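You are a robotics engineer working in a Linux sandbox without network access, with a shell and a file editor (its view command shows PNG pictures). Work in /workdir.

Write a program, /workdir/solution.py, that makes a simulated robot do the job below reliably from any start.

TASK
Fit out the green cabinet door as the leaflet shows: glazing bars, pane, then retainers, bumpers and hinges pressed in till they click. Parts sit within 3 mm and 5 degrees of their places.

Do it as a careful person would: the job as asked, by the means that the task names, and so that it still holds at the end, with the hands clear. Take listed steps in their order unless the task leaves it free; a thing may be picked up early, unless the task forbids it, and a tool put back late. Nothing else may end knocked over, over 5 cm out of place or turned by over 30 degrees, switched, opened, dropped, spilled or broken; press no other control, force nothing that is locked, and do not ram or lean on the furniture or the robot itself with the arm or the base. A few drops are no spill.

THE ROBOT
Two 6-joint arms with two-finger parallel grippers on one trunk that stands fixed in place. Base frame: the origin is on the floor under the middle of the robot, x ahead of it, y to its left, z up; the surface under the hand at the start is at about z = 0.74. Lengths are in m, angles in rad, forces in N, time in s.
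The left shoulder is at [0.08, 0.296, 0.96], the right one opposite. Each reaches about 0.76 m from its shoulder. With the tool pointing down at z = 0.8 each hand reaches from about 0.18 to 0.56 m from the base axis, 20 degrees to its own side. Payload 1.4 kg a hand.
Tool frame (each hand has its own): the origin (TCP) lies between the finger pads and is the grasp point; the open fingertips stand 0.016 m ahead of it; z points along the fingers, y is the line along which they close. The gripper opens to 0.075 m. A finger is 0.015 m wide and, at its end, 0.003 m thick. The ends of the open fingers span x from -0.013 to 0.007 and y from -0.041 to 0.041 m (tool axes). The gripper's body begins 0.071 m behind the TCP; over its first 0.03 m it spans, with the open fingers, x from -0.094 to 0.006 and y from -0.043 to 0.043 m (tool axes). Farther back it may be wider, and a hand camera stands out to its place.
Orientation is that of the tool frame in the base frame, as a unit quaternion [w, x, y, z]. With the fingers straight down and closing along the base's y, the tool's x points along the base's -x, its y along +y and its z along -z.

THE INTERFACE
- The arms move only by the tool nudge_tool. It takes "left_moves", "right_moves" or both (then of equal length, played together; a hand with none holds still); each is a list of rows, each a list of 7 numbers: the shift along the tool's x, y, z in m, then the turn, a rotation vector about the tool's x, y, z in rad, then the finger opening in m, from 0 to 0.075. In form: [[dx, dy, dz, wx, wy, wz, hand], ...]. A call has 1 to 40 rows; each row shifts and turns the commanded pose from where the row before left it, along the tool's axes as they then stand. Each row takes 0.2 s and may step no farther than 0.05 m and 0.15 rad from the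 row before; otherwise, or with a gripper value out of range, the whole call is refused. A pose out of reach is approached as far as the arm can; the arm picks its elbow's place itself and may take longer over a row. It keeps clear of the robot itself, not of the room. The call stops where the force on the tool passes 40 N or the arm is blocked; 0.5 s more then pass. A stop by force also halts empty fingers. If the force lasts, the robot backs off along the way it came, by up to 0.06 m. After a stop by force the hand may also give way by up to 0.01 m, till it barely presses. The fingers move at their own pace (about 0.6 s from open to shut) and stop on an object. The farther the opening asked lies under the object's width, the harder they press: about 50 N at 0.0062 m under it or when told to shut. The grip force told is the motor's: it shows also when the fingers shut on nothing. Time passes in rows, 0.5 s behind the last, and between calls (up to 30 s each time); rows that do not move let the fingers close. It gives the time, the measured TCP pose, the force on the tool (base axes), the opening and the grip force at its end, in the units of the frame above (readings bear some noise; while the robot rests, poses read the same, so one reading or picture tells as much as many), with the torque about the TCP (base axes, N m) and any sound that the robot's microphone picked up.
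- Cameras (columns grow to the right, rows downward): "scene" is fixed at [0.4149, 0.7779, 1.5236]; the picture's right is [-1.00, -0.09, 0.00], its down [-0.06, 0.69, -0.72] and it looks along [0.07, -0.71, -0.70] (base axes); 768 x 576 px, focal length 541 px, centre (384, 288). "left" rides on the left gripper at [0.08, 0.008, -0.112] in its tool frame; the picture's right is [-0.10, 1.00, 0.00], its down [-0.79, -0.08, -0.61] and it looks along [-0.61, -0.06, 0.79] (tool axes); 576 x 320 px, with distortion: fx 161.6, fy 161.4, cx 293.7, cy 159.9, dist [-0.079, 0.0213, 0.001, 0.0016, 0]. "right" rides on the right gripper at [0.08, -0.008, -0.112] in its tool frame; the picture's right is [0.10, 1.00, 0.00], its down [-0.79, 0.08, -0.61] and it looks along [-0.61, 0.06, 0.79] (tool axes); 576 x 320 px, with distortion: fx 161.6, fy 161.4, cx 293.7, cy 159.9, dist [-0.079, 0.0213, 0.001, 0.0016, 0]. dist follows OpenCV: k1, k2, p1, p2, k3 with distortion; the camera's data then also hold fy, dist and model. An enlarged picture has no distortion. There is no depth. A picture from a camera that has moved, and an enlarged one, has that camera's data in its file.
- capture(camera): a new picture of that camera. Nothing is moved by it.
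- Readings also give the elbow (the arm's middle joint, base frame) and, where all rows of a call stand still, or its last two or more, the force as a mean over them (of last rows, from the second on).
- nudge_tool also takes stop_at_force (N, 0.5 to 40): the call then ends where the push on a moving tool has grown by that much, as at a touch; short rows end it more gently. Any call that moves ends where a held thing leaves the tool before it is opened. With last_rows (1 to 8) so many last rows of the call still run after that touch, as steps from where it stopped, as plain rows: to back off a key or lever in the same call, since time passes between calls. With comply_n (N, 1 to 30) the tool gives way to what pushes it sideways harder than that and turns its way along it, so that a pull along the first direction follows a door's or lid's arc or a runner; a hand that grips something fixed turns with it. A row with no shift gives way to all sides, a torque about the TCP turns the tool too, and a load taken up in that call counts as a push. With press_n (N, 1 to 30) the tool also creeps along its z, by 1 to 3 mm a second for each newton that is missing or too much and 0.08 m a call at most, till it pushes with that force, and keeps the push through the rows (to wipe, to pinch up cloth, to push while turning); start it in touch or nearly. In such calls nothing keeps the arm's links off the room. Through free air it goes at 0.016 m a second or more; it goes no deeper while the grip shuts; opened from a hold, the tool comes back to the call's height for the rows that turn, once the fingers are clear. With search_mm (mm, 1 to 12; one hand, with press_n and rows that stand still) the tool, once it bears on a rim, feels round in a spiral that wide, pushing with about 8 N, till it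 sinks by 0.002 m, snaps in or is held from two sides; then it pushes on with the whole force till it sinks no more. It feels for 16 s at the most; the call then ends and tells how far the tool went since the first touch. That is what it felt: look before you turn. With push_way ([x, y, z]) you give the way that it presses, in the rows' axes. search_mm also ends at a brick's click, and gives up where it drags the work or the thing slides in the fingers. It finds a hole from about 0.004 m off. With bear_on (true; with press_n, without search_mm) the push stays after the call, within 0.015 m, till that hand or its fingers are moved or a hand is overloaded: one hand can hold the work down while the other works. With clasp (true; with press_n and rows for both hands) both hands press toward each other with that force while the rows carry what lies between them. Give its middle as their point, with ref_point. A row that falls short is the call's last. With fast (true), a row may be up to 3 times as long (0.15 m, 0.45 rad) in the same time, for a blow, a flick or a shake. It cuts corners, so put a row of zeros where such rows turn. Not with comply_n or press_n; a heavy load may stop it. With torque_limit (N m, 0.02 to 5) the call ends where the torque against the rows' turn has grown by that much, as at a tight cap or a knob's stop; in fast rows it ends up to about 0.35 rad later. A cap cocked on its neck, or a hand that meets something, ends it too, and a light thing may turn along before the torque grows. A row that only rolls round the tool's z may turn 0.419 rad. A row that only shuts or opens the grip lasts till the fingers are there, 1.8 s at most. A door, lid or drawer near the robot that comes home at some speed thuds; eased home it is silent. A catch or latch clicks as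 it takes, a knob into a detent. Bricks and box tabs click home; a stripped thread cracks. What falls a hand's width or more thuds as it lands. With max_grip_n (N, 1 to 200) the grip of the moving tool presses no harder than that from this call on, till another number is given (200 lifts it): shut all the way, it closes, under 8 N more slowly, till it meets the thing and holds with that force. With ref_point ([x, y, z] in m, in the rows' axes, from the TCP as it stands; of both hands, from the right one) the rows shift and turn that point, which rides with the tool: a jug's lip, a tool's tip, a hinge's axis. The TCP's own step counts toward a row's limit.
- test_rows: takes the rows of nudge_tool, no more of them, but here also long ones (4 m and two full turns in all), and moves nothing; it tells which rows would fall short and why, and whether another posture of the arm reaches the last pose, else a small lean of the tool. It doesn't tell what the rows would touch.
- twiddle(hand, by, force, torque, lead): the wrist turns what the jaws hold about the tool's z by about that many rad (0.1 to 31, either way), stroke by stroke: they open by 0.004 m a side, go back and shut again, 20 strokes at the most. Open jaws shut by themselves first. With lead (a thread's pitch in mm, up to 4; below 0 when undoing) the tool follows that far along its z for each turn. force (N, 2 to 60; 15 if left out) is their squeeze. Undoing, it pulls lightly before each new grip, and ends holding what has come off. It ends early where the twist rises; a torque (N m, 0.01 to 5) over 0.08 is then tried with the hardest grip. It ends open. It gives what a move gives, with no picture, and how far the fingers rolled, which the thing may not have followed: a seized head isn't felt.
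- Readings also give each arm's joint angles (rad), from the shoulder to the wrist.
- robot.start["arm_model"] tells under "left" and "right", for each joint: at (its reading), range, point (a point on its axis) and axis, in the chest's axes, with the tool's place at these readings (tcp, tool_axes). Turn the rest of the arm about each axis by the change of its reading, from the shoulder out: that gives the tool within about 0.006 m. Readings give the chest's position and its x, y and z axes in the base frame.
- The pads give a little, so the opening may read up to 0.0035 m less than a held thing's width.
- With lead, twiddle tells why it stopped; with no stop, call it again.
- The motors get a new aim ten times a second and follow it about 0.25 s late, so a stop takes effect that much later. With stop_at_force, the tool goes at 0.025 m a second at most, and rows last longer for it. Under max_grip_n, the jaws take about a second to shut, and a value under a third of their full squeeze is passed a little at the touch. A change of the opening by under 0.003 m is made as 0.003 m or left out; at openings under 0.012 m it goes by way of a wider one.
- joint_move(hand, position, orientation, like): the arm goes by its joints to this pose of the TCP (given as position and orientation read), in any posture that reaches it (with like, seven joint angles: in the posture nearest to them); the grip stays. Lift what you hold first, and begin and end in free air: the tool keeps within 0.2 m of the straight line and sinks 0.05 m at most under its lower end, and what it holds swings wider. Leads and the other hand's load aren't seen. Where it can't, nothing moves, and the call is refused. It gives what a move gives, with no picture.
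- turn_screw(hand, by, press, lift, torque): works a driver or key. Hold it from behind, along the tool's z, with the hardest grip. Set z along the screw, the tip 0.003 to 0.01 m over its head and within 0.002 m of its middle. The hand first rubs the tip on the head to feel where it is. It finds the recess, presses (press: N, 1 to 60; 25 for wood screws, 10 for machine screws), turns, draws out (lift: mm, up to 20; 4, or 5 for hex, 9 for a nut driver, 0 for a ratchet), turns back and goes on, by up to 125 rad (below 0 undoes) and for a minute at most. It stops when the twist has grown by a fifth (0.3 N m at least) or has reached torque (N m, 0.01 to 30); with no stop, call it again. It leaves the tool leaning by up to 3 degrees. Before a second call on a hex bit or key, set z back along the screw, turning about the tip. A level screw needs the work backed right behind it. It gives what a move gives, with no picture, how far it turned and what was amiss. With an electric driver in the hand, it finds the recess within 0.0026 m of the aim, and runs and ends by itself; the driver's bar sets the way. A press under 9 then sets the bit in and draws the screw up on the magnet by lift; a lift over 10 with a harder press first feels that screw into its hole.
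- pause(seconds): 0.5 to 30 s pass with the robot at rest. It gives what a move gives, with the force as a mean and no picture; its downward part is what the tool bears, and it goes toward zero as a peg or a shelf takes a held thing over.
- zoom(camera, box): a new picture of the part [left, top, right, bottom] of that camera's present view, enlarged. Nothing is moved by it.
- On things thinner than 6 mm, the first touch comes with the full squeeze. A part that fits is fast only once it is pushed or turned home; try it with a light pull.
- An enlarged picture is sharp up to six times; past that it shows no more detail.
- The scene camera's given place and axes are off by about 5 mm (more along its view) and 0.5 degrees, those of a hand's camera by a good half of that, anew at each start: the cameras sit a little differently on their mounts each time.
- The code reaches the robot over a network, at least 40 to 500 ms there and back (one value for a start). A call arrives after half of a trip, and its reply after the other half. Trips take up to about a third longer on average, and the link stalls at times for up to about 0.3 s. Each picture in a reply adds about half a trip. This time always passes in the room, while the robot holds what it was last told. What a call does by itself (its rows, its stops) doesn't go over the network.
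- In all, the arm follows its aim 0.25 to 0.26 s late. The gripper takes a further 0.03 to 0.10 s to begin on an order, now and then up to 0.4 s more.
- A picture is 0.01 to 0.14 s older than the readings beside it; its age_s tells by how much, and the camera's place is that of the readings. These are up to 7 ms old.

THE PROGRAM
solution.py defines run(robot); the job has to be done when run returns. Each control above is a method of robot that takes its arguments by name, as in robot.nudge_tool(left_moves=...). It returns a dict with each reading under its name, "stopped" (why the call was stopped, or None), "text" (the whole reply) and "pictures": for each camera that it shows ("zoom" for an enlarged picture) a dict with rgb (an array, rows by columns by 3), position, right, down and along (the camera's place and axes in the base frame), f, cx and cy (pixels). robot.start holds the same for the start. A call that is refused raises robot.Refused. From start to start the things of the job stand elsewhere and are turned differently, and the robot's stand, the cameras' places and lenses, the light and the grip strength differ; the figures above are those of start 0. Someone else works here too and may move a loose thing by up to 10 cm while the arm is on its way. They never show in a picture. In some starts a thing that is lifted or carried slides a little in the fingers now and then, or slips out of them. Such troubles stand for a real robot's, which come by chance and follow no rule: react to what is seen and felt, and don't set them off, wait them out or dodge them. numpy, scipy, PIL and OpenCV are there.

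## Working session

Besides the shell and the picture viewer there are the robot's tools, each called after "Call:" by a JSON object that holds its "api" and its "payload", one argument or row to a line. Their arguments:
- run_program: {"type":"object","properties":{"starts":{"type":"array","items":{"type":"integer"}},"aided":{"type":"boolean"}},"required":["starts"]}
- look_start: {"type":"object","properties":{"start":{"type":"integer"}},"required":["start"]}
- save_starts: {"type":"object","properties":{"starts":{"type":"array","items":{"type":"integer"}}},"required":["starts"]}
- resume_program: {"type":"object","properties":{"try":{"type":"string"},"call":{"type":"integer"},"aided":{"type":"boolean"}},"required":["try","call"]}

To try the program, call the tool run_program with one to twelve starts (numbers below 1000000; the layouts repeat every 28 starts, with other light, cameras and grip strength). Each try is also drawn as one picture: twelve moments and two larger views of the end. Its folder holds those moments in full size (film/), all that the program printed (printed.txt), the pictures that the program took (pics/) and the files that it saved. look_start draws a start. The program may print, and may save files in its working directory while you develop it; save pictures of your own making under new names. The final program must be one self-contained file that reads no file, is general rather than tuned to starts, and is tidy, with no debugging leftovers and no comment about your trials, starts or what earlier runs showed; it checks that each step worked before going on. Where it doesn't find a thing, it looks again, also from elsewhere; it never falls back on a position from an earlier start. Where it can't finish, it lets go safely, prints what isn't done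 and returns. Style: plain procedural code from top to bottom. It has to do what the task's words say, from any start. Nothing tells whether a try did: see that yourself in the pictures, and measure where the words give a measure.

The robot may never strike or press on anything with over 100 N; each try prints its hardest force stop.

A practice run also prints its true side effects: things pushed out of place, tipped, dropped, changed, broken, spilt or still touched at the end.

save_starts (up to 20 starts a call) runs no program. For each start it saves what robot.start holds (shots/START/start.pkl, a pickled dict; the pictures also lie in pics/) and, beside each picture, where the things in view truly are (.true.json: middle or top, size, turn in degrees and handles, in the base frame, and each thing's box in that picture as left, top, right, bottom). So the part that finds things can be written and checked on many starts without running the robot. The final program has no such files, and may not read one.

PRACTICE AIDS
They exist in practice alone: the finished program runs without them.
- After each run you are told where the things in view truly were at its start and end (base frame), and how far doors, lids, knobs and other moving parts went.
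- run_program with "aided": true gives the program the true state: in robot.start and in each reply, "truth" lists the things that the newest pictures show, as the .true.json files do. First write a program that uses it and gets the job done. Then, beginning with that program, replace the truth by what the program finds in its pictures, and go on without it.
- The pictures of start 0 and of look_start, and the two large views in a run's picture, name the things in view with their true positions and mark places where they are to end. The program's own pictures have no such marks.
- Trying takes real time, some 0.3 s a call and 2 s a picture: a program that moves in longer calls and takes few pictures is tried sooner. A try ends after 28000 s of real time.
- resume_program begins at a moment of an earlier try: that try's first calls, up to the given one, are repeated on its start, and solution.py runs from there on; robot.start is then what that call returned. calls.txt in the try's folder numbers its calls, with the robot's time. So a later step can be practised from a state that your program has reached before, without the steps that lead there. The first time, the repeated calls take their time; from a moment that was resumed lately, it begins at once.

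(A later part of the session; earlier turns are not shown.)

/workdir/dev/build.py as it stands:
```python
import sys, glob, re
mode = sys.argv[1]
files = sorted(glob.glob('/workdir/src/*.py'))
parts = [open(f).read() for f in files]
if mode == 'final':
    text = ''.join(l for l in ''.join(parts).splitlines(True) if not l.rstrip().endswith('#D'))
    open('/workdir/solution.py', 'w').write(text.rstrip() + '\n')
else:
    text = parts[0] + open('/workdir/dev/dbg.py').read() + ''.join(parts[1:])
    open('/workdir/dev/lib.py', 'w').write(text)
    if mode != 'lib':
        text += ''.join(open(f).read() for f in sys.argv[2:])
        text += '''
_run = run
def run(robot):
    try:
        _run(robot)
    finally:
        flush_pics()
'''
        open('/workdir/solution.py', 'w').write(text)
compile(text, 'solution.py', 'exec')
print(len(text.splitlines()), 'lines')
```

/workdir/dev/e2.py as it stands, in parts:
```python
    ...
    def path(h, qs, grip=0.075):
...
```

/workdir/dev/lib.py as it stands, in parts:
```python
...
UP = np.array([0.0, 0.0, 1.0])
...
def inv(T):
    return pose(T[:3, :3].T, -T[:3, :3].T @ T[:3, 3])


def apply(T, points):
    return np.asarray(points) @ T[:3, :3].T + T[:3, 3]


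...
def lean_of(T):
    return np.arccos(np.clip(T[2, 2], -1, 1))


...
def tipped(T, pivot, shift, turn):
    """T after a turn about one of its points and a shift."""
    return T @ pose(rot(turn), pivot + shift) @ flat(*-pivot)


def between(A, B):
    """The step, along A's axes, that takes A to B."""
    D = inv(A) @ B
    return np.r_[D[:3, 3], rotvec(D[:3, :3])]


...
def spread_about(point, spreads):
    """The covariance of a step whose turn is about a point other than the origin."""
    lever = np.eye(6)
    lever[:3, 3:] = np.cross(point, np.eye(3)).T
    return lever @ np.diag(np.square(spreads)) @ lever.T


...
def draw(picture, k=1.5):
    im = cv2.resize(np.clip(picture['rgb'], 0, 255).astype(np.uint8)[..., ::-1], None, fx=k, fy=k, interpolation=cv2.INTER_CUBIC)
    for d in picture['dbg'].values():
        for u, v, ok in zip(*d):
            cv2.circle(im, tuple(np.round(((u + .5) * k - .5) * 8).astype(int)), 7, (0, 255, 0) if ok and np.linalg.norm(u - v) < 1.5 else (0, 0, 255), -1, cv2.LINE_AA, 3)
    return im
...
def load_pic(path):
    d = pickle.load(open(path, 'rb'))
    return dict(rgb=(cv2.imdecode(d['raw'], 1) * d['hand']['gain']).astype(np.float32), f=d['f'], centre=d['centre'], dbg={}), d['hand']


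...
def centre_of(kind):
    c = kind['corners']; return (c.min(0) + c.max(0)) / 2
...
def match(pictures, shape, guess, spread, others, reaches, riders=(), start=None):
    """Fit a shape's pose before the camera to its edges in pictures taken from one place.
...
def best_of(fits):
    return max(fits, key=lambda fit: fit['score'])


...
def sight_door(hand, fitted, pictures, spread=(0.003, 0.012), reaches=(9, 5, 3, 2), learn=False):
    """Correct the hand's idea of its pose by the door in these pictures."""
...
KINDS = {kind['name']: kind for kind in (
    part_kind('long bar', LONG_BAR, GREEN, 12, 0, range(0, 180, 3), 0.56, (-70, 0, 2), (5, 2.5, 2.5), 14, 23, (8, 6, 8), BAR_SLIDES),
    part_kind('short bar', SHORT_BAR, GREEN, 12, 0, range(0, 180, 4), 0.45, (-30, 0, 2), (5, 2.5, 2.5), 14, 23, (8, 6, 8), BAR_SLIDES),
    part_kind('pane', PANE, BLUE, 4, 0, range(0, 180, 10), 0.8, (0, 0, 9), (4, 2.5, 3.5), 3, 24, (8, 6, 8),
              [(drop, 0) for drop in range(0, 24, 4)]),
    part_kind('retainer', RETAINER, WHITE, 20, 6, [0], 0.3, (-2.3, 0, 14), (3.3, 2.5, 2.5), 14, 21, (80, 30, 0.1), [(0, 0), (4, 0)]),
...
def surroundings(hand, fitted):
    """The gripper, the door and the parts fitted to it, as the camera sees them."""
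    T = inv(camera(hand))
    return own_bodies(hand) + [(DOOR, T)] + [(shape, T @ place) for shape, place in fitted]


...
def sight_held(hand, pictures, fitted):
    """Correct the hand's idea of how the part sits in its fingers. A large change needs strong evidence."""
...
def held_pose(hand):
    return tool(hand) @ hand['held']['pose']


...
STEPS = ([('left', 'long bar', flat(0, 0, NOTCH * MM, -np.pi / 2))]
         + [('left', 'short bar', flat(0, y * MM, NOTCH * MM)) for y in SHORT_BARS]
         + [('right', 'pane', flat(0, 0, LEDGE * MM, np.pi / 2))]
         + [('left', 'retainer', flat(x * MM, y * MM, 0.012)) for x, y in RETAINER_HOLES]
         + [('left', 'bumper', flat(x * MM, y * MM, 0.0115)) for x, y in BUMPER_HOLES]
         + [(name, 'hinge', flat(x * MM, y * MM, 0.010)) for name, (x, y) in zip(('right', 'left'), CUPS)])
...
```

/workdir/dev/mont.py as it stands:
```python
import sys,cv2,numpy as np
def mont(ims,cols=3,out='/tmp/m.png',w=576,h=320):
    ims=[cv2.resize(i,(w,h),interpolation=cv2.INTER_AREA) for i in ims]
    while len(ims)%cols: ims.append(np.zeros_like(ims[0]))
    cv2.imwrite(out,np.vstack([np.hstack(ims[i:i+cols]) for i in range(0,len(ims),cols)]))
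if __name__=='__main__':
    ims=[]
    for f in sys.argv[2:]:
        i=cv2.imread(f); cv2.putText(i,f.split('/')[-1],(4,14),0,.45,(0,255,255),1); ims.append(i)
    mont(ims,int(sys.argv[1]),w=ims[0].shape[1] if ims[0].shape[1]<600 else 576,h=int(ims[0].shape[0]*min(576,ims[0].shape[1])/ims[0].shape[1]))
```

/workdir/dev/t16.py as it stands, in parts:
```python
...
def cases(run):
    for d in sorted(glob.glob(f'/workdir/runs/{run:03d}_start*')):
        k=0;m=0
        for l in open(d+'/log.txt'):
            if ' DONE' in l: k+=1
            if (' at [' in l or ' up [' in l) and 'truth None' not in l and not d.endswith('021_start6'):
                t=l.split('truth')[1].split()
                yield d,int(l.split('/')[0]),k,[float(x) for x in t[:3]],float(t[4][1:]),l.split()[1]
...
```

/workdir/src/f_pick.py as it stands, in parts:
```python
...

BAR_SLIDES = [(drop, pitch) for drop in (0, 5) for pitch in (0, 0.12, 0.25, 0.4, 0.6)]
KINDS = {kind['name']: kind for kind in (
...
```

View /workdir/start0/pics/000_scene.png

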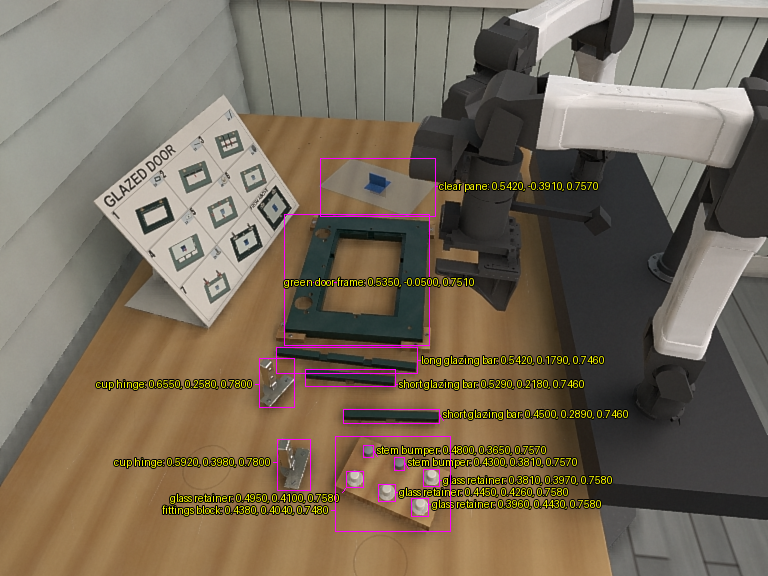

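```bash
cd /workdir; cat dev/t16.py; cat dev/slides.py; cat dev/raw.py; nproc; ls runs/026_start6; cat shots/0/pics/*scene*.true.json | python3 -c "
import json,sys
d=json.load(sys.stdin)
for t in (d if isinstance(d,list) else d.get('things',d)): print({k:v for k,v in t.items() if k!='box'})" | cut -c1-260
```

```text
# replay every in-hand sighting offline and list the SLID verdicts and the large errors
import sys,glob,re,collections; sys.path.insert(0,'/workdir/dev')
from lib import *
import lib
from multiprocessing import Pool
def cases(run):
    for d in sorted(glob.glob(f'/workdir/runs/{run:03d}_start*')):
        k=0;m=0
        for l in open(d+'/log.txt'):
            if ' DONE' in l: k+=1
            if (' at [' in l or ' up [' in l) and 'truth None' not in l and not d.endswith('021_start6'):
                t=l.split('truth')[1].split()
                yield d,int(l.split('/')[0]),k,[float(x) for x in t[:3]],float(t[4][1:]),l.split()[1]
def one(a):
    d,n,k,t,tilt,tag=a
    fitted=[(KINDS[p]['shape'],T) for _,p,T in STEPS[:k]]
    p2,h=load_pic(f'{d}/my/{n:04d}.pkl'); h['held']['kind']=KINDS[h['held']['kind']['name']]
    if tag=='at':
        p1,_=load_pic(f'{d}/my/{n-1:04d}.pkl'); sight_door(h,fitted,[p1,p2])
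    L=[]; lib.log=lambda *a: L.append(a); t0=time.time()
    sight_held(h,[p2],fitted)
    e=apply(held_pose(h),centre_of(h['held']['kind']))*1e3-t; dt=np.degrees(lean_of(held_pose(h)))-tilt
    bad=np.linalg.norm(e)>(12 if tag=='up' else 3.5) or abs(dt)>3
    return (bad or len(L)>1) and '%s %d %s %s err %s dtilt %.0f | %.2f %d -> %.2f %d %s %s %.1fs'%(d[15:],n,tag,h['held']['kind']['name'],e.round(),dt,L[0][1],L[0][2],L[0][5],L[0][6],L[0][7].round(),'SLID' if len(L)>1 else '',time.time()-t0)
if __name__=='__main__':
    C=[c for r in sys.argv[1].split(',') for c in cases(int(r))]
    with Pool(2) as p: R=p.map(one,C)
    print(len(C)); print(*[re.sub(' +',' ',r).replace('. ',' ') for r in R if r],sep='\n')
import re,glob,sys,numpy as np
for r in sys.argv[1].split(','):
  for f in sorted(glob.glob('/workdir/runs/%03d_*/log.txt'%int(r))):
    prev=''; seen=False
    for l in open(f):
        if 'PICK' in l: kind=' '.join(l.split('PICK')[1].split('[')[0].split()); seen=False
        if ' held ' in l: prev=l
        if 'SLID' in l: print(f[14:25],kind,'SLID',prev.strip()[:150])
        if (' up [' in l or ' at [' in l) and 'truth None' not in l:
            t=np.array(l.split('truth')[1].split()[:3],float); e=np.array(re.findall(r'\[([^\]]*)\]',l)[-1].split(),float)
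            tilt=float(l.split('truth')[1].split()[4][1:]); et=float(l.split(']')[-1].split()[0])
            if (np.linalg.norm(e-t)>(12 if ' up [' in l else 4) or abs(tilt-et)>4) and not seen:
                seen=' at [' in l; print(f[14:25],kind,l.split()[0],l.split()[1],'err',(e-t).round(),'tilt',et,tilt,'shares',prev.split()[2],prev.split('slid')[1].split()[0])
import sys
sys.path.insert(0, '/workdir/dev')
from lib import *
from mont import mont
# usage: raw.py COLS SCALE run/NNNN ...
cols, k = int(sys.argv[1]), float(sys.argv[2]); ims = []
for a in sys.argv[3:]:
    over = a.endswith('o'); r, n = a.rstrip('o').split('/')
    import glob
    r = glob.glob(f'/workdir/runs/{int(r.split("_")[0]):03d}_start{r.split("_")[1]}')[0]
    if over: im = cv2.resize(cv2.imread(f'{r}/my/{int(n):04d}.jpg'), (int(576 * k), int(320 * k)), interpolation=cv2.INTER_AREA)
    else: im = cv2.resize(np.clip(load_pic(f'{r}/my/{int(n):04d}.pkl')[0]['rgb'], 0, 255).astype(np.uint8)[..., ::-1], (int(576 * k), int(320 * k)), interpolation=cv2.INTER_CUBIC)
    cv2.putText(im, a, (4, 14), 0, .45, (0, 255, 255), 1); ims.append(im)
mont(ims, cols, w=int(576 * k), h=int(320 * k))
2
calls.txt
ck_carried0.pkl
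ck_carried1.pkl
ck_carried10.pkl
ck_carried11.pkl
ck_carried2.pkl
ck_carried3.pkl
ck_carried4.pkl
ck_carried5.pkl
ck_carried6.pkl
ck_carried7.pkl
ck_carried8.pkl
ck_carried9.pkl
ck_done1.pkl
ck_done10.pkl
ck_done11.pkl
ck_done12.pkl
ck_done2.pkl
ck_done3.pkl
ck_done4.pkl
ck_done5.pkl
ck_done6.pkl
ck_done7.pkl
ck_done8.pkl
ck_done9.pkl
film
film.png
log.txt
my
pics
printed.txt
solution.py
{'name': 'long glazing bar', 'centre': [0.542, 0.179, 0.746], 'size': [0.259, 0.014, 0.012], 'yaw': -3.0, 'tilt': 0, 'foot_top_z': [0.74, 0.752]}
{'name': 'short glazing bar', 'centre': [0.529, 0.218, 0.746], 'size': [0.014, 0.159, 0.012], 'yaw': -91.0, 'tilt': 0, 'foot_top_z': [0.74, 0.752]}
{'name': 'short glazing bar', 'centre': [0.45, 0.289, 0.746], 'size': [0.014, 0.159, 0.012], 'yaw': -86.0, 'tilt': 0, 'foot_top_z': [0.74, 0.752]}
{'name': 'clear pane', 'centre': [0.542, -0.391, 0.757], 'size': [0.258, 0.158, 0.034], 'yaw': -24.0, 'tilt': 0, 'foot_top_z': [0.74, 0.774]}
{'name': 'glass retainer', 'centre': [0.396, 0.443, 0.758], 'size': [0.025, 0.025, 0.025], 'yaw': -108.0, 'tilt': 0, 'foot_top_z': [0.746, 0.771]}
{'name': 'glass retainer', 'centre': [0.445, 0.426, 0.758], 'size': [0.025, 0.025, 0.025], 'yaw': -108.0, 'tilt': 0, 'foot_top_z': [0.746, 0.771]}
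{'name': 'glass retainer', 'centre': [0.495, 0.41, 0.758], 'size': [0.025, 0.025, 0.025], 'yaw': -108.0, 'tilt': 0, 'foot_top_z': [0.746, 0.771]}
{'name': 'glass retainer', 'centre': [0.381, 0.397, 0.758], 'size': [0.025, 0.025, 0.025], 'yaw': -108.0, 'tilt': 0, 'foot_top_z': [0.746, 0.771]}
{'name': 'stem bumper', 'centre': [0.43, 0.381, 0.757], 'size': [0.016, 0.016, 0.022], 'yaw': -108.0, 'tilt': 0, 'foot_top_z': [0.746, 0.768]}
{'name': 'stem bumper', 'centre': [0.48, 0.365, 0.757], 'size': [0.016, 0.016, 0.022], 'yaw': -108.0, 'tilt': 0, 'foot_top_z': [0.746, 0.768]}
{'name': 'cup hinge', 'centre': [0.655, 0.258, 0.78], 'size': [0.066, 0.038, 0.08], 'yaw': -116.0, 'tilt': 0, 'foot_top_z': [0.74, 0.819]}
{'name': 'cup hinge', 'centre': [0.592, 0.398, 0.78], 'size': [0.066, 0.038, 0.08], 'yaw': -95.0, 'tilt': 0, 'foot_top_z': [0.74, 0.819]}
{'name': 'fittings block', 'centre': [0.438, 0.404, 0.748], 'size': [0.09, 0.15, 0.016], 'yaw': -108.0, 'tilt': 0, 'foot_top_z': [0.74, 0.756]}
{'name': 'green door frame', 'centre': [0.535, -0.05, 0.751], 'size': [0.36, 0.26, 0.022], 'yaw': -90.0, 'tilt': 0, 'foot_top_z': [0.74, 0.762]}
```

```bash
cd /workdir; export OMP_NUM_THREADS=1; python3 dev/slides.py 21,26 | cut -c1-170; sed -i 's/for pitch in (0, 0.12, 0.25, 0.4, 0.6)\]/for pitch in (0, 0.12, 0.25)]/' src/f_pick.py; python3 dev/build.py lib; time python3 dev/t16.py 21,26
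```

```text
021_start1/ left retainer 389/609s at err [ 2. -4.  2.] tilt 0.0 0.0 shares 0.71 0.72
021_start2/ left bumper 480/771s at err [ 3. -2. -2.] tilt 1.0 2.0 shares 0.99 0.99
021_start3/ right hinge SLID 574/986s  held 0.55 77 [-3.3 0. -1.2 -2.3 9.3 1.9] slid 0.88 112 [1.7 0. -4.2 -0.4 -18.6 3. ]
021_start4/ left bumper 609/810s at err [ 4. -3. -3.] tilt 1.0 0.0 shares 0.99 1.0
021_start5/ left retainer 319/558s at err [ 4. -2.  1.] tilt 1.0 1.0 shares 0.35 0.36
021_start5/ left bumper 499/861s at err [ 4. -2. -2.] tilt 0.0 1.0 shares 0.99 0.99
021_start6/ left long bar 69/103s up err [96.  1.  0.] tilt 0.0 0.0 shares 0.44 0.48
021_start6/ left long bar 74/111s at err [  1. -96.   5.] tilt 3.0 3.0 shares 0.73 0.74
021_start6/ left long bar SLID 129/175s  held 0.41 63 [0.3 -0. 0.3 0. -1.1 -3.7] slid 0.67 116 [-1. -0.8 -3.2 -0.2 109.2 -10.6]
026_start11 right hinge 565/933s up err [-0. -0. 26.] tilt 1.0 1.0 shares 0.06 0.19
026_start11 right hinge 570/941s at err [-1. -1. 24.] tilt 1.0 1.0 shares 0.0 0.0
026_start12 left short bar 120/181s up err [-1.  1. 12.] tilt 1.0 13.0 shares 0.23 0.49
026_start12 left short bar 125/190s at err [ 1.  0. 11.] tilt 5.0 6.0 shares 0.2 0.4
026_start12 left short bar SLID 318/423s  held 0.26 31 [-0.3 -0.2 -0. -1.3 -0. 3.8] slid 0.8 111 [-1.2 -0.3 -3.4 -1.8 2. 2.4]
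026_start12 right hinge 728/1037s up err [-1.  2. 23.] tilt 1.0 2.0 shares 0.17 0.29
026_start12 right hinge 733/1044s at err [-1.  0. 22.] tilt 0.0 1.0 shares 0.1 0.06
026_start6/ right hinge SLID 652/921s  held 0.09 11 [-0.4 -0.1 -0.1 -0.7 1. 0.2] slid 0.91 109 [3.7 0.2 -8.5 2.4 -39.8 -1.4]
026_start8/ right pane 342/509s at err [ 0. -2.  5.] tilt 1.0 1.0 shares 0.37 0.55
1377 lines
355
21_start1 389 at retainer err [ 1 -4 2.] dtilt 1 | 0.72 89 -> 0.72 92 [-1 -0 0 13 -8 0.] 0.2s
21_start1 547 at bumper err [ 1 -3 -2.] dtilt -0 | 0.88 73 -> 0.88 73 [ -0 -0 0 6 -18 -0.] 0.0s
21_start2 480 at bumper err [ 3 -2 -3.] dtilt 0 | 0.89 74 -> 0.89 74 [ -1 -0 0 -37 -8 -0.] 0.0s
21_start3 574 at hinge err [0 0 1.] dtilt -2 | 0.54 76 -> 0.89 110 [ 2 0 -4 -1 -18 3.] SLID 0.5s
21_start4 609 at bumper err [ 4 -3 -3.] dtilt 2 | 0.79 62 -> 0.99 79 [ -1 0 1 9 -41 -0.] 0.2s
21_start5 319 at retainer err [ 4 -2 1.] dtilt -0 | 0.35 44 -> 0.36 48 [ -2 -0 -1 -10 36 -0.] 0.2s
21_start5 394 at retainer err [ 1 -1 3.] dtilt 2 | 0.14 15 -> 0.45 45 [ 0 -0 2 9 -28 -0.] SLID 0.2s
21_start5 430 at bumper err [ 3 -2 -1.] dtilt -0 | 0.81 71 -> 0.94 77 [ -3 -0 1 13 -46 0.] 0.2s
21_start5 499 at bumper err [ 4 -2 -2.] dtilt 1 | 0.84 62 -> 0.99 76 [ -2 -1 2 -13 -36 -0.] 0.2s
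26_start10 413 at retainer err [ 3 -2 0.] dtilt 0 | 0.48 48 -> 0.49 50 [-0 -0 2 -0 8 0.] 0.2s
26_start11 565 up hinge err [1 0 4.] dtilt -0 | 0.06 7 -> 0.40 43 [ 2 1 -22 3 -17 -2.] SLID 0.6s
26_start11 570 at hinge err [-0 -1 1.] dtilt -0 | 0.00 0 -> 0.88 84 [ 0 0 -23 3 18 -1.] SLID 0.5s
26_start11 626 at hinge err [ 1 -1 1.] dtilt 0 | 0.00 0 -> 0.99 94 [ -1 0 -23 1 36 0.] SLID 0.5s
26_start11 681 at hinge err [ 1 -1 1.] dtilt 0 | 0.00 0 -> 1.00 98 [ -2 0 -22 1 47 -0.] SLID 0.5s
26_start11 736 at hinge err [-0 -1 1.] dtilt 1 | 0.00 0 -> 1.00 94 [ -2 -0 -22 0 51 1.] SLID 0.4s
26_start11 791 at hinge err [ 1 -1 1.] dtilt 1 | 0.00 0 -> 1.00 93 [ -2 -0 -22 -1 53 1.] SLID 0.4s
26_start11 873 at hinge err [ 1 -1 1.] dtilt -1 | 0.24 26 -> 0.52 54 [ 2 -0 3 -0 -33 -1.] SLID 0.6s
26_start12 120 up short bar err [-2 1 1.] dtilt -0 | 0.23 37 -> 0.83 111 [ -2 -0 -11 -3 211 6.] SLID 0.4s
26_start12 125 at short bar err [ 0 -0 -0.] dtilt 0 | 0.20 23 -> 0.57 59 [ -3 -0 -11 -1 196 1.] SLID 0.4s
26_start12 189 at short bar err [-0 -0 7.] dtilt 5 | 0.72 105 -> 0.86 127 [-1 0 -5 -1 53 7.] 0.4s
26_start12 255 at short bar err [-2 -1 5.] dtilt 4 | 0.74 95 -> 0.72 98 [-1 -0 -5 -2 35 7.] 0.4s
26_start12 318 at short bar err [ 0 -1 2.] dtilt 1 | 0.26 31 -> 0.82 112 [-1 -0 -3 -2 2 3.] SLID 0.4s
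26_start12 728 up hinge err [-2 2 5.] dtilt 1 | 0.17 20 -> 0.45 49 [ -2 -0 -18 -8 31 9.] SLID 0.7s
26_start12 733 at hinge err [-0 0 1.] dtilt -0 | 0.10 12 -> 0.95 104 [ 0 -1 -20 -10 11 9.] SLID 0.6s
26_start12 788 at hinge err [-1 -2 2.] dtilt 1 | 0.10 12 -> 1.00 102 [ 1 0 -20 -0 -2 2.] SLID 0.4s
26_start12 843 at hinge err [-1 -1 2.] dtilt 1 | 0.10 12 -> 1.00 102 [ 0 -0 -20 -2 0 2.] SLID 0.4s
26_start12 898 at hinge err [-1 -1 2.] dtilt 1 | 0.09 12 -> 1.00 95 [ 0 0 -19 -2 0 1.] SLID 0.4s
26_start12 953 at hinge err [-1 -1 2.] dtilt 1 | 0.09 11 -> 1.00 104 [ -0 0 -19 -2 4 2.] SLID 0.4s
26_start6 652 at hinge err [ 1 -1 1.] dtilt -1 | 0.09 11 -> 0.89 112 [ 4 0 -9 2 -41 -1.] SLID 0.4s
26_start7 67 up long bar err [-0 1 1.] dtilt -1 | 0.62 126 -> 0.74 225 [ 2 -0 -0 1 -8 -2.] SLID 0.4s
26_start7 127 at short bar err [-0 -1 3.] dtilt 2 | 0.51 52 -> 0.77 111 [ 1 -0 3 2 -43 -3.] SLID 0.4s
26_start7 617 at hinge err [-0 -2 2.] dtilt 0 | 0.06 9 -> 0.57 80 [ 1 -0 3 0 4 0.] SLID 0.4s
26_start8 342 at pane err [ 2 2 -3.] dtilt 0 | 0.37 110 -> 0.55 170 [ 4 -2 -7 -8 -12 -3.] SLID 0.5s
26_start8 359 at pane err [ 0 -1 5.] dtilt -0 | 0.40 116 -> 0.45 130 [ 0 0 -5 -3 -7 1.] 0.5s
26_start8 375 at pane err [-1 -4 2.] dtilt -1 | 0.42 123 -> 0.48 140 [ 0 0 -5 -2 -4 0.] 0.5s
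26_start8 391 at pane err [-1 -3 3.] dtilt -1 | 0.42 119 -> 0.43 124 [ 1 0 -5 -1 -4 2.] 0.5s
26_start8 407 at pane err [-1 -3 4.] dtilt -1 | 0.39 113 -> 0.44 131 [ 0 0 -5 -2 -4 1.] 0.5s
real	1m15.752s
user	2m28.981s
sys	0m0.481s
```

```bash
cd /workdir; export OMP_NUM_THREADS=1; cat > dev/t17.py <<'E'
# in-hand sightings: close-up alone against close-up + whole view; error statistics by kind
import sys,glob,re,collections; sys.path.insert(0,'/workdir/dev')
from lib import *
import lib
from multiprocessing import Pool
from t16 import cases
def one(a):
    d,n,k,t,tilt,tag=a
    fitted=[(KINDS[p]['shape'],T) for _,p,T in STEPS[:k]]
    out=[]
    for both in (0,1):
        p2,h=load_pic(f'{d}/my/{n:04d}.pkl'); h['held']['kind']=KINDS[h['held']['kind']['name']]
        p1,_=load_pic(f'{d}/my/{n-1:04d}.pkl'); sight_door(h,fitted,[p1,p2])
        L=[]; lib.log=lambda *a: L.append(a)
        sight_held(h,[p1,p2][1-both:],fitted)
        e=apply(held_pose(h),centre_of(h['held']['kind']))*1e3-t; dt=np.degrees(lean_of(held_pose(h)))-tilt
        out.append((e,dt,L[0][1],L[0][2],L[0][5],L[0][6],len(L)>1))
    return d[15:],n,h['held']['kind']['name'],out
if __name__=='__main__':
    C=[c for r in sys.argv[1].split(',') for c in cases(int(r)) if c[5]=='at' and (len(sys.argv)<3 or c[2] in eval(sys.argv[2]))]
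    with Pool(2) as p: R=p.map(one,C)
    for kind in KINDS:
        for b in (0,1):
            E=np.array([np.r_[r[3][b][0],r[3][b][1]] for r in R if r[2]==kind])
            if len(E): print(kind,b,len(E),'mean',E.mean(0),'sd',E.std(0),'max',np.abs(E).max(0),'slid',sum(r[3][b][6] for r in R if r[2]==kind))
    for r in R:
        if any(np.linalg.norm(o[0])>3.5 or o[6] for o in r[3]): print(re.sub(' +',' ',' '.join(map(str,r[:3]))+' '+' | '.join('%s %.0f %.2f %d>%.2f %d %d'%(o[0].round(),*o[1:]) for o in r[3])))
E
python3 dev/t17.py 21,26 "(0,1,2,3)"
```

```text
long bar 0 13 mean [-0.3 -0.3 -0.1 -0. ] sd [0.4 0.5 0.4 0.4] max [1.1 1.2 1.1 0.8] slid 0
long bar 1 13 mean [-0.3 -0.2 -0.1 -0. ] sd [0.4 0.5 0.4 0.4] max [1.  1.2 1.2 0.7] slid 0
short bar 0 33 mean [ 0.2 -0.4  0.5  0.3] sd [0.6 0.4 1.6 1.1] max [1.6 1.2 7.  4.6] slid 3
short bar 1 33 mean [ 0.2 -0.4  0.5  0.3] sd [0.6 0.4 1.5 1.1] max [1.4 1.2 7.  4.6] slid 3
pane 0 20 mean [ 0.4 -0.7  0.3 -0.1] sd [0.9 1.3 1.9 0.6] max [2.2 4.2 5.  1.4] slid 1
pane 1 20 mean [ 0.3 -0.8  0.2 -0.1] sd [0.8 1.5 1.6 0.7] max [1.9 4.2 3.5 1.4] slid 1
26_start12 125 short bar [ 0. -0. -0.] 0 0.20 23>0.57 59 1 | [ 0. -0. 0.] -0 0.27 47>0.59 99 1
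26_start12 189 short bar [-0. -0. 7.] 5 0.72 105>0.86 127 0 | [-0. -0. 7.] 5 0.73 173>0.85 194 0
26_start12 255 short bar [-2. -1. 5.] 4 0.74 95>0.72 98 0 | [-1. -1. 5.] 4 0.71 154>0.70 150 0
26_start12 318 short bar [ 0. -1. 2.] 1 0.26 31>0.82 112 1 | [ 0. -1. 2.] 1 0.35 69>0.78 181 1
26_start7 127 short bar [-0. -1. 3.] 2 0.51 52>0.77 111 1 | [ 1. -1. 1.] 1 0.53 79>0.71 149 1
26_start8 342 pane [ 2. 2. -3.] 0 0.37 110>0.55 170 1 | [ 1. 2. -2.] 1 0.43 242>0.56 316 1
26_start8 359 pane [ 0. -1. 5.] -0 0.40 116>0.45 130 0 | [-1. -4. 3.] -1 0.46 254>0.50 271 0
26_start8 375 pane [-1. -4. 2.] -1 0.42 123>0.48 140 0 | [-1. -4. 2.] -1 0.47 267>0.52 290 0
26_start8 391 pane [-1. -3. 3.] -1 0.42 119>0.43 124 0 | [-1. -3. 3.] -1 0.46 254>0.49 263 0
26_start8 407 pane [-1. -3. 4.] -1 0.39 113>0.44 131 0 | [-1. -3. 3.] -1 0.46 254>0.50 277 0
```

```bash
cd /workdir; export OMP_NUM_THREADS=1; python3 dev/raw.py 2 1.2 26_12/189o 26_12/125o 26_8/342 26_8/359o; grep -n " at \[\| held \|SLID\|AGAIN" runs/026_start12/log.txt | sed -n 3,22p | cut -c1-170;  grep " at \[\| held \|SLID\|AGAIN\| up \| width\| seen" runs/026_start8/log.txt | awk -F/ '$1>320 && $1<425' | cut -c1-170
```

```text
50:74/116s  at [2.5 -1.4 30.5 -9.6 -42.7 8. ] truth -1 -2 42 y-89 t3 est [-1.3 -2.2 41.5] 3
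85:120/181s  held 0.23 37 [-0. -0.3 0.1 -0.9 0.5 5. ] slid 0.49 72 [-0.6 -0.2 -2.4 -3.4 94.1 4.6]
90:125/190s  held 0.2 23 [-0. -0.3 0. 0.1 -0.1 1.7] slid 0.4 49 [0.5 -0.2 -2.3 -1.3 70.5 2.6]
91:125/190s  at [4.3 -0.8 35.6 1.5 -88.2 -3.9] truth 3 -42 36 y-90 t6 est [3.7 -41.8 46.6] 5
150:186/265s AGAIN
153:189/267s  held 0.72 105 [-0.9 0.2 -0.4 -3.7 -3.1 6.4] slid 0.82 126 [-1.6 0.3 -4.4 -1. 47.4 7.9]
154:189/267s  at [-1. 2.7 25. 3.4 -80.1 3.5] truth -1 -38 29 y-90 t0 est [-1.5 -38.3 36. ] 5
215:252/346s AGAIN
217:255/347s  held 0.74 95 [-2.3 -0.3 -0.8 -2. -4.8 4. ] slid 0.73 98 [-1.1 -0.2 -4.5 -2.2 29. 6.9]
218:255/347s  at [0.9 -1.6 33.3 1.3 -80.3 -14.4] truth 2 -42 39 y-91 t1 est [0.4 -42.6 44.3] 5
277:315/422s AGAIN
279:318/423s  held 0.26 31 [-0.3 -0.2 -0. -1.3 -0. 3.8] slid 0.8 111 [-1.2 -0.3 -3.4 -1.8 2. 2.4]
280:318/423s SLID
281:318/423s  at [2.6 2. 27.6 12.8 -68.6 -5.3] truth 2 -38 37 y-90 t3 est [2.2 -39.1 38.6] 4
324:377/501s  held 0.97 158 [-0.4 -0.2 0.1 1.5 1.2 2.3] slid 0.98 158 [-0.7 -0.2 0.3 0.6 3.2 2.4]
329:382/508s  held 0.99 130 [-0.3 -0.3 0.1 1. 2.3 -0.1] slid 0.91 180 [-0.8 -0.6 -1.4 -0.4 23.8 -4.1]
330:382/508s  at [0.6 2.5 29.8 5.6 -80.9 -7.5] truth 0 44 41 y-90 t5 est [0.1 43.5 40.8] 5
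367:430/573s  held 0.94 231 [0.1 -0. 0.1 -1.4 3. 5.1] slid 0.94 231 [0.1 -0. 0. -1.6 3.6 5. ]
373:435/581s  held 0.58 170 [-0.1 0.1 -0. -4.3 4.5 4.9] slid 0.63 190 [1.2 -0.8 -1.5 -10.5 21.7 -10.3]
374:435/581s  at [-1.8 3.4 17.8 -8.2 1.9 -3.7] truth -4 -1 52 y90 t0 est [-3.6 -1.7 51.8] 0
333/495s  width 0.0028 49.7 [10.7 0.2 22.8]
336/498s  held 0.92 242 [0.2 0.1 0.2 -1.1 -1. -0.3] slid 0.92 239 [0.2 0.1 0.2 -1.2 -1.4 -0.3]
336/498s  up [-6. -323.1 106.2] 2 truth -7 -320 105 y-12 t2
342/509s  held 0.37 110 [-2.8 1.8 -1.5 17.1 -4.8 -7.9] slid 0.55 169 [3.5 -1.6 -7.4 -7.6 -11.8 -2.9]
342/509s  at [-1.4 4.3 17. -10.9 -5.8 5.5] truth -5 0 46 y90 t1 est [-4.5 -1.5 51. ] 1
356/536s  seen [-1. 0.8 6. ] [-1.3 0.8 5. ] [-1. 0.4 4.8] [-1.3 0.4 3.8] -1 0 34 y90 t0
356/536s AGAIN
359/538s  held 0.4 116 [-2.8 1.6 -1.5 16.2 -1.1 -2.5] slid 0.46 134 [0.2 0.2 -4.6 -1.7 -6.6 1.4]
359/538s  at [3.5 -1.8 23.1 -27.1 -13.5 -3.6] truth 1 4 52 y90 t2 est [1.3 3.3 57. ] 2
372/564s  seen [-0.5 -0.9 5.5] [-0.6 -0.9 5. ] [-0.5 -1.1 4.8] [-0.6 -1.1 4.3] 1 1 34 y90 t0
372/564s AGAIN
375/566s  held 0.42 123 [-2.9 1.6 -1.6 16.3 0.2 -2.2] slid 0.48 142 [0.3 0.2 -4.6 -1.2 -3.7 0.2]
375/566s  at [2.2 -2.3 29.5 -18.2 -20.5 -5.4] truth 3 6 61 y90 t3 est [2. 1.8 63.5] 2
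388/592s  seen [-3.1 1.1 4.7] [-3.4 1.1 2.4] [-3.1 0.7 3.9] [-3.4 0.7 1.6] 0 1 34 y90 t0
388/592s AGAIN
391/594s  held 0.42 119 [-3. 1.7 -1.6 17. 1.5 -0.1] slid 0.44 125 [0.5 0.3 -4.8 -1.2 -3.6 2.3]
391/594s  at [2.8 -2.6 25.3 -21.5 -9.3 2.4] truth 3 6 56 y90 t2 est [2.3 2.7 59.3] 1
404/620s  seen [3.6 -5.8 4.5] [4.1 -5.8 7.2] [3.6 -5. 9. ] [4.1 -5. 11.8] 5 7 39 y90 t3
404/620s AGAIN
407/622s  held 0.39 113 [-2.9 1.6 -1.7 14.9 1.7 -1.1] slid 0.46 134 [0.4 0.2 -4.7 -1. -3.4 0.8]
407/622s  at [4.3 -1.5 32.6 -43.2 -12.3 -1.4] truth 2 7 63 y90 t4 est [0.8 4.1 66.6] 3
419/647s  seen [3.6 -6. 5. ] [4.1 -6. 7.2] [3.6 -5.1 9. ] [4.1 -5. 11.3] 5 7 39 y90 t2
419/647s AGAIN
```

View /tmp/m.png

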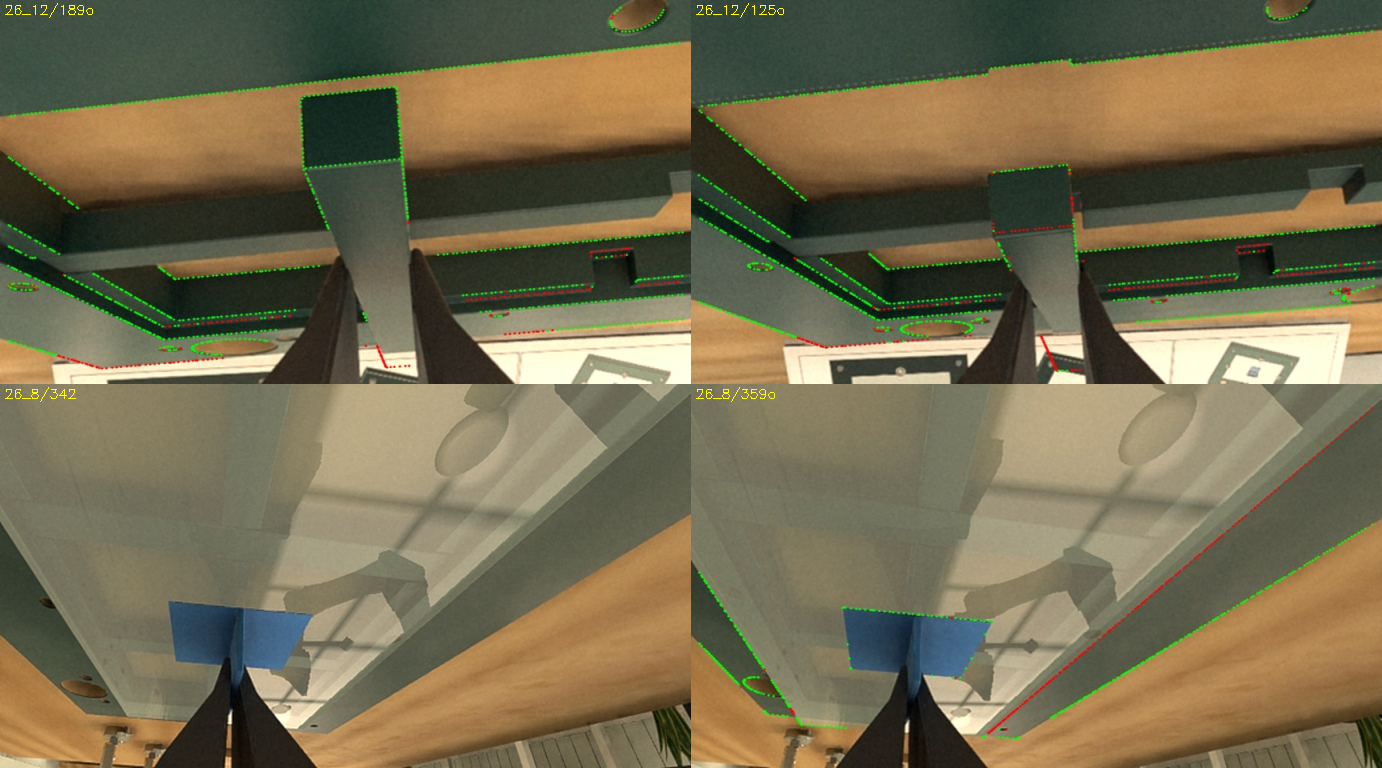

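```bash
cd /workdir; export OMP_NUM_THREADS=1; cat > dev/t18.py <<'E'
import sys,glob; sys.path.insert(0,'/workdir/dev')
from lib import *
import lib
from mont import mont
ims=[]
for a in sys.argv[1:]:
    r,n,k=a.split('/'); d=glob.glob(f'/workdir/runs/{int(r.split("_")[0]):03d}_start{r.split("_")[1]}')[0]; n=int(n)
    fitted=[(KINDS[p]['shape'],T) for _,p,T in STEPS[:int(k)]]
    p2,h=load_pic(f'{d}/my/{n:04d}.pkl'); kind=h['held']['kind']=KINDS[h['held']['kind']['name']]
    p1,_=load_pic(f'{d}/my/{n-1:04d}.pkl'); sight_door(h,fitted,[p1,p2])
    others=surroundings(dict(h,held=None),fitted); guess=inv(h['mount'])@h['held']['grasped']; pivot=kind['grip']+0.005*UP
    loose=spread_about(pivot,[0.003,0.001,0.003,*kind['wobble']+[0,0.05,0]])
    F=[match([p2],kind['shape'],tipped(guess,pivot,-drop*UP,[0,pitch,0]),loose,others,(20,12,8,5,3,2)) for drop,pitch in kind['slides']]
    for f in F: print(round(f['share'],2),f['count'],between(guess,f['pose'])*1e3)
    p2['dbg']={}; match([p2],kind['shape'],best_of(F)['pose'],loose,others,(3,)); ims.append(draw(p2,1.2))
mont(ims,2,w=691,h=384)
E
python3 dev/t18.py 26_8/359/3 26_8/342/3
```

```text
0.46 135 [ 0.2  0.2 -4.6 -1.7 -6.6  1.4]
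0.45 130 [ 0.4  0.2 -4.7 -3.  -6.8  1.4]
0.44 130 [ 0.5  0.1 -4.8 -3.8 -6.9  1.4]
0.44 131 [ 0.6  0.1 -4.9 -4.4 -7.   1.4]
0.45 133 [ 0.7  0.1 -5.  -5.2 -6.8  1.3]
0.44 129 [  4.4  -2.3  -8.3 -12.3   5.   -7.4]
0.55 170 [  3.5  -1.5  -7.3  -7.9 -11.4  -3.2]
0.55 170 [  3.5  -1.6  -7.4  -7.7 -11.7  -2.9]
0.55 170 [  3.6  -1.6  -7.4  -7.7 -12.1  -2.6]
0.55 168 [  3.6  -1.6  -7.4  -7.6 -12.6  -2.2]
0.55 169 [  3.7  -1.6  -7.5  -7.6 -13.   -1.9]
0.56 170 [  3.7  -1.7  -7.5  -7.6 -13.2  -1.8]
```

View /tmp/m.png

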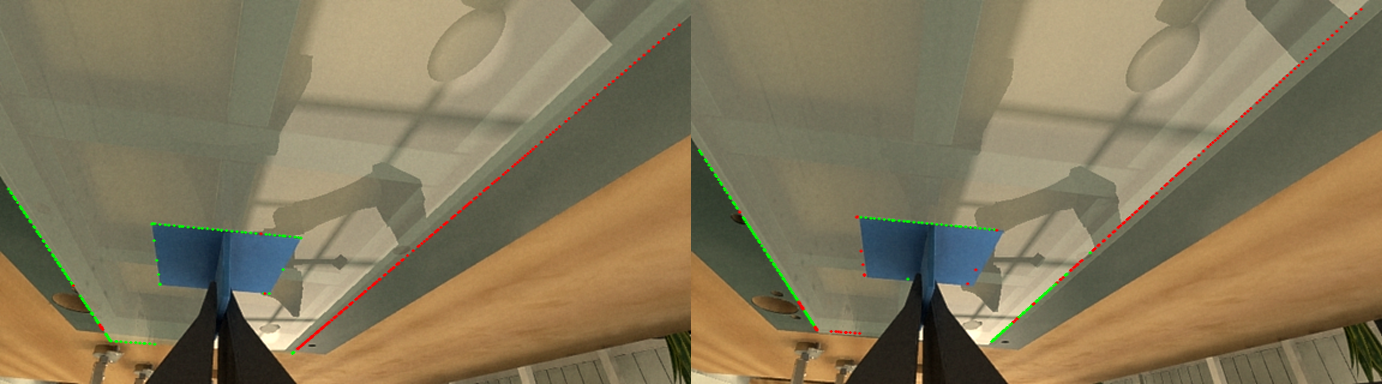

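```bash
cd /workdir; for s in 11 12 6 9; do echo "== $s"; grep -n "PICK right hinge" -A14 runs/026_start$s/log.txt | grep "PICK\|grasp miss\|width\| up \|!!\|hover" | head -7 | cut -d- -f2- | cut -c1-150; done; grep -h "PICK left hinge" -A14 runs/026_start*/log.txt | grep "width" | cut -c1-100 | head -20 | awk '{print $3,$4,$5,$6,$7}' | tr '\n' ';'; sed -n 558,566p runs/026_start11/calls.txt | cut -c1-200; python3 dev/raw.py 3 0.8 26_11/558 26_11/565 26_12/721 26_12/728 26_9/575 26_9/582
```

```text
== 11
104.6 67.9 22. ] yaw 0 tilt 38
561/929s  grasp miss [1. 0.6 1.9]
562/930s  width 0.0174 58.7 [38.8 -0.3 49.4]
565/933s  up [-110.2 64.8 155.4] 1 truth -110 65 129 y-90 t1
568/941s  hover [1.7 11.3 12.1 -8.2 -0.6 -2.9]
82.2 55.3 22. ] yaw 1 tilt 38
== 12
104.4 70.4 22. ] yaw 0 tilt 36
724/1032s  grasp miss [1.9 -0.4 0.1]
725/1034s  width 0.0173 53.6 [37.3 0.9 48.6]
728/1037s  up [-107.2 69.1 159. ] 1 truth -106 67 136 y-90 t2
731/1044s  hover [1.4 11. 9.6 -26. -2.4 -1.6]
== 6
103.7 68.5 22. ] yaw 0 tilt 35
643/910s  grasp miss [-0.2 -0.2 -0.3]
644/911s  width 0.0173 55.8 [34.7 0.4 50. ]
647/914s  up [-105. 67.7 157.2] 1 truth -106 67 154 y-89 t1
== 9
103.9 69.2 22. ] yaw 0 tilt 37
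587/909s  grasp miss [-0.7 -1.1 -1.1]
588/910s  width 0.0174 59.1 [35.2 1.6 48.4]
591/914s  up [-104.4 67.8 158.3] 2 truth -106 68 156 y-91 t1
594/921s  hover [0.3 6.5 -18. -4.2 5. 2. ]
0.0173 59.8 [32.5 -1.2 53.8];0.0173 60.2 [41.8 -0.7 40.1];0.0174 58.7 [39.2 0.1 49.4];0.0174 58.3 [44. 0.4 44.;0.0173 54.2 [41. -0.4 47.9];0.0173 57.4 [35.9 -2.1 52.4];0.0173 56.9 [47.5 0.1 36.6];0.0173 56.2 [41.7 -1.4 45.3];0.0173 56.6 [44. 0. 41.5];0.0173 58.1 [39.5 -0.4 46.6];0.0173 57.5 [43.3 -0.2 43.8];0.0172 49.8 [35.8 -0.8 52.5];0.0174 49.6 [42.5 0.4 43.;0.0174 58.9 [32.5 -0.8 52.1];0.0174 59.2 [44.4 1.1 42.8];558 923.8 s zoom
559 924.6 s zoom
560 926.2 s nudge_tool
561 928.7 s nudge_tool
562 929.8 s nudge_tool
563 931.5 s nudge_tool
564 933.3 s nudge_tool
565 933.7 s zoom
566 935.1 s joint_moveTraceback (most recent call last):
  File "/workdir/dev/raw.py", line 12, in <module>
    else: im = cv2.resize(np.clip(load_pic(f'{r}/my/{int(n):04d}.pkl')[0]['rgb'], 0, 255).astype(np.uint8)[..., ::-1], (int(576 * k), int(320 * k)), interpolation=cv2.INTER_CUBIC)
                                  ~~~~~~~~^^^^^^^^^^^^^^^^^^^^^^^^^^^^
  File "/workdir/dev/lib.py", line 129, in load_pic
    d = pickle.load(open(path, 'rb'))
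                    ~~~~^^^^^^^^^^^^
FileNotFoundError: [Errno 2] No such file or directory: '/workdir/runs/026_start12/my/0721.pkl'
```

```bash
cd /workdir; ls runs/026_start12/my | grep "072" | tr '\n' ' '; python3 dev/raw.py 2 1.1 26_11/559 26_11/565 26_9/585 26_9/591 || ls runs/026_start9/my | grep "058\|059"
```

```text
0720.jpg 0720.pkl 0728.jpg 0728.pkl 
```

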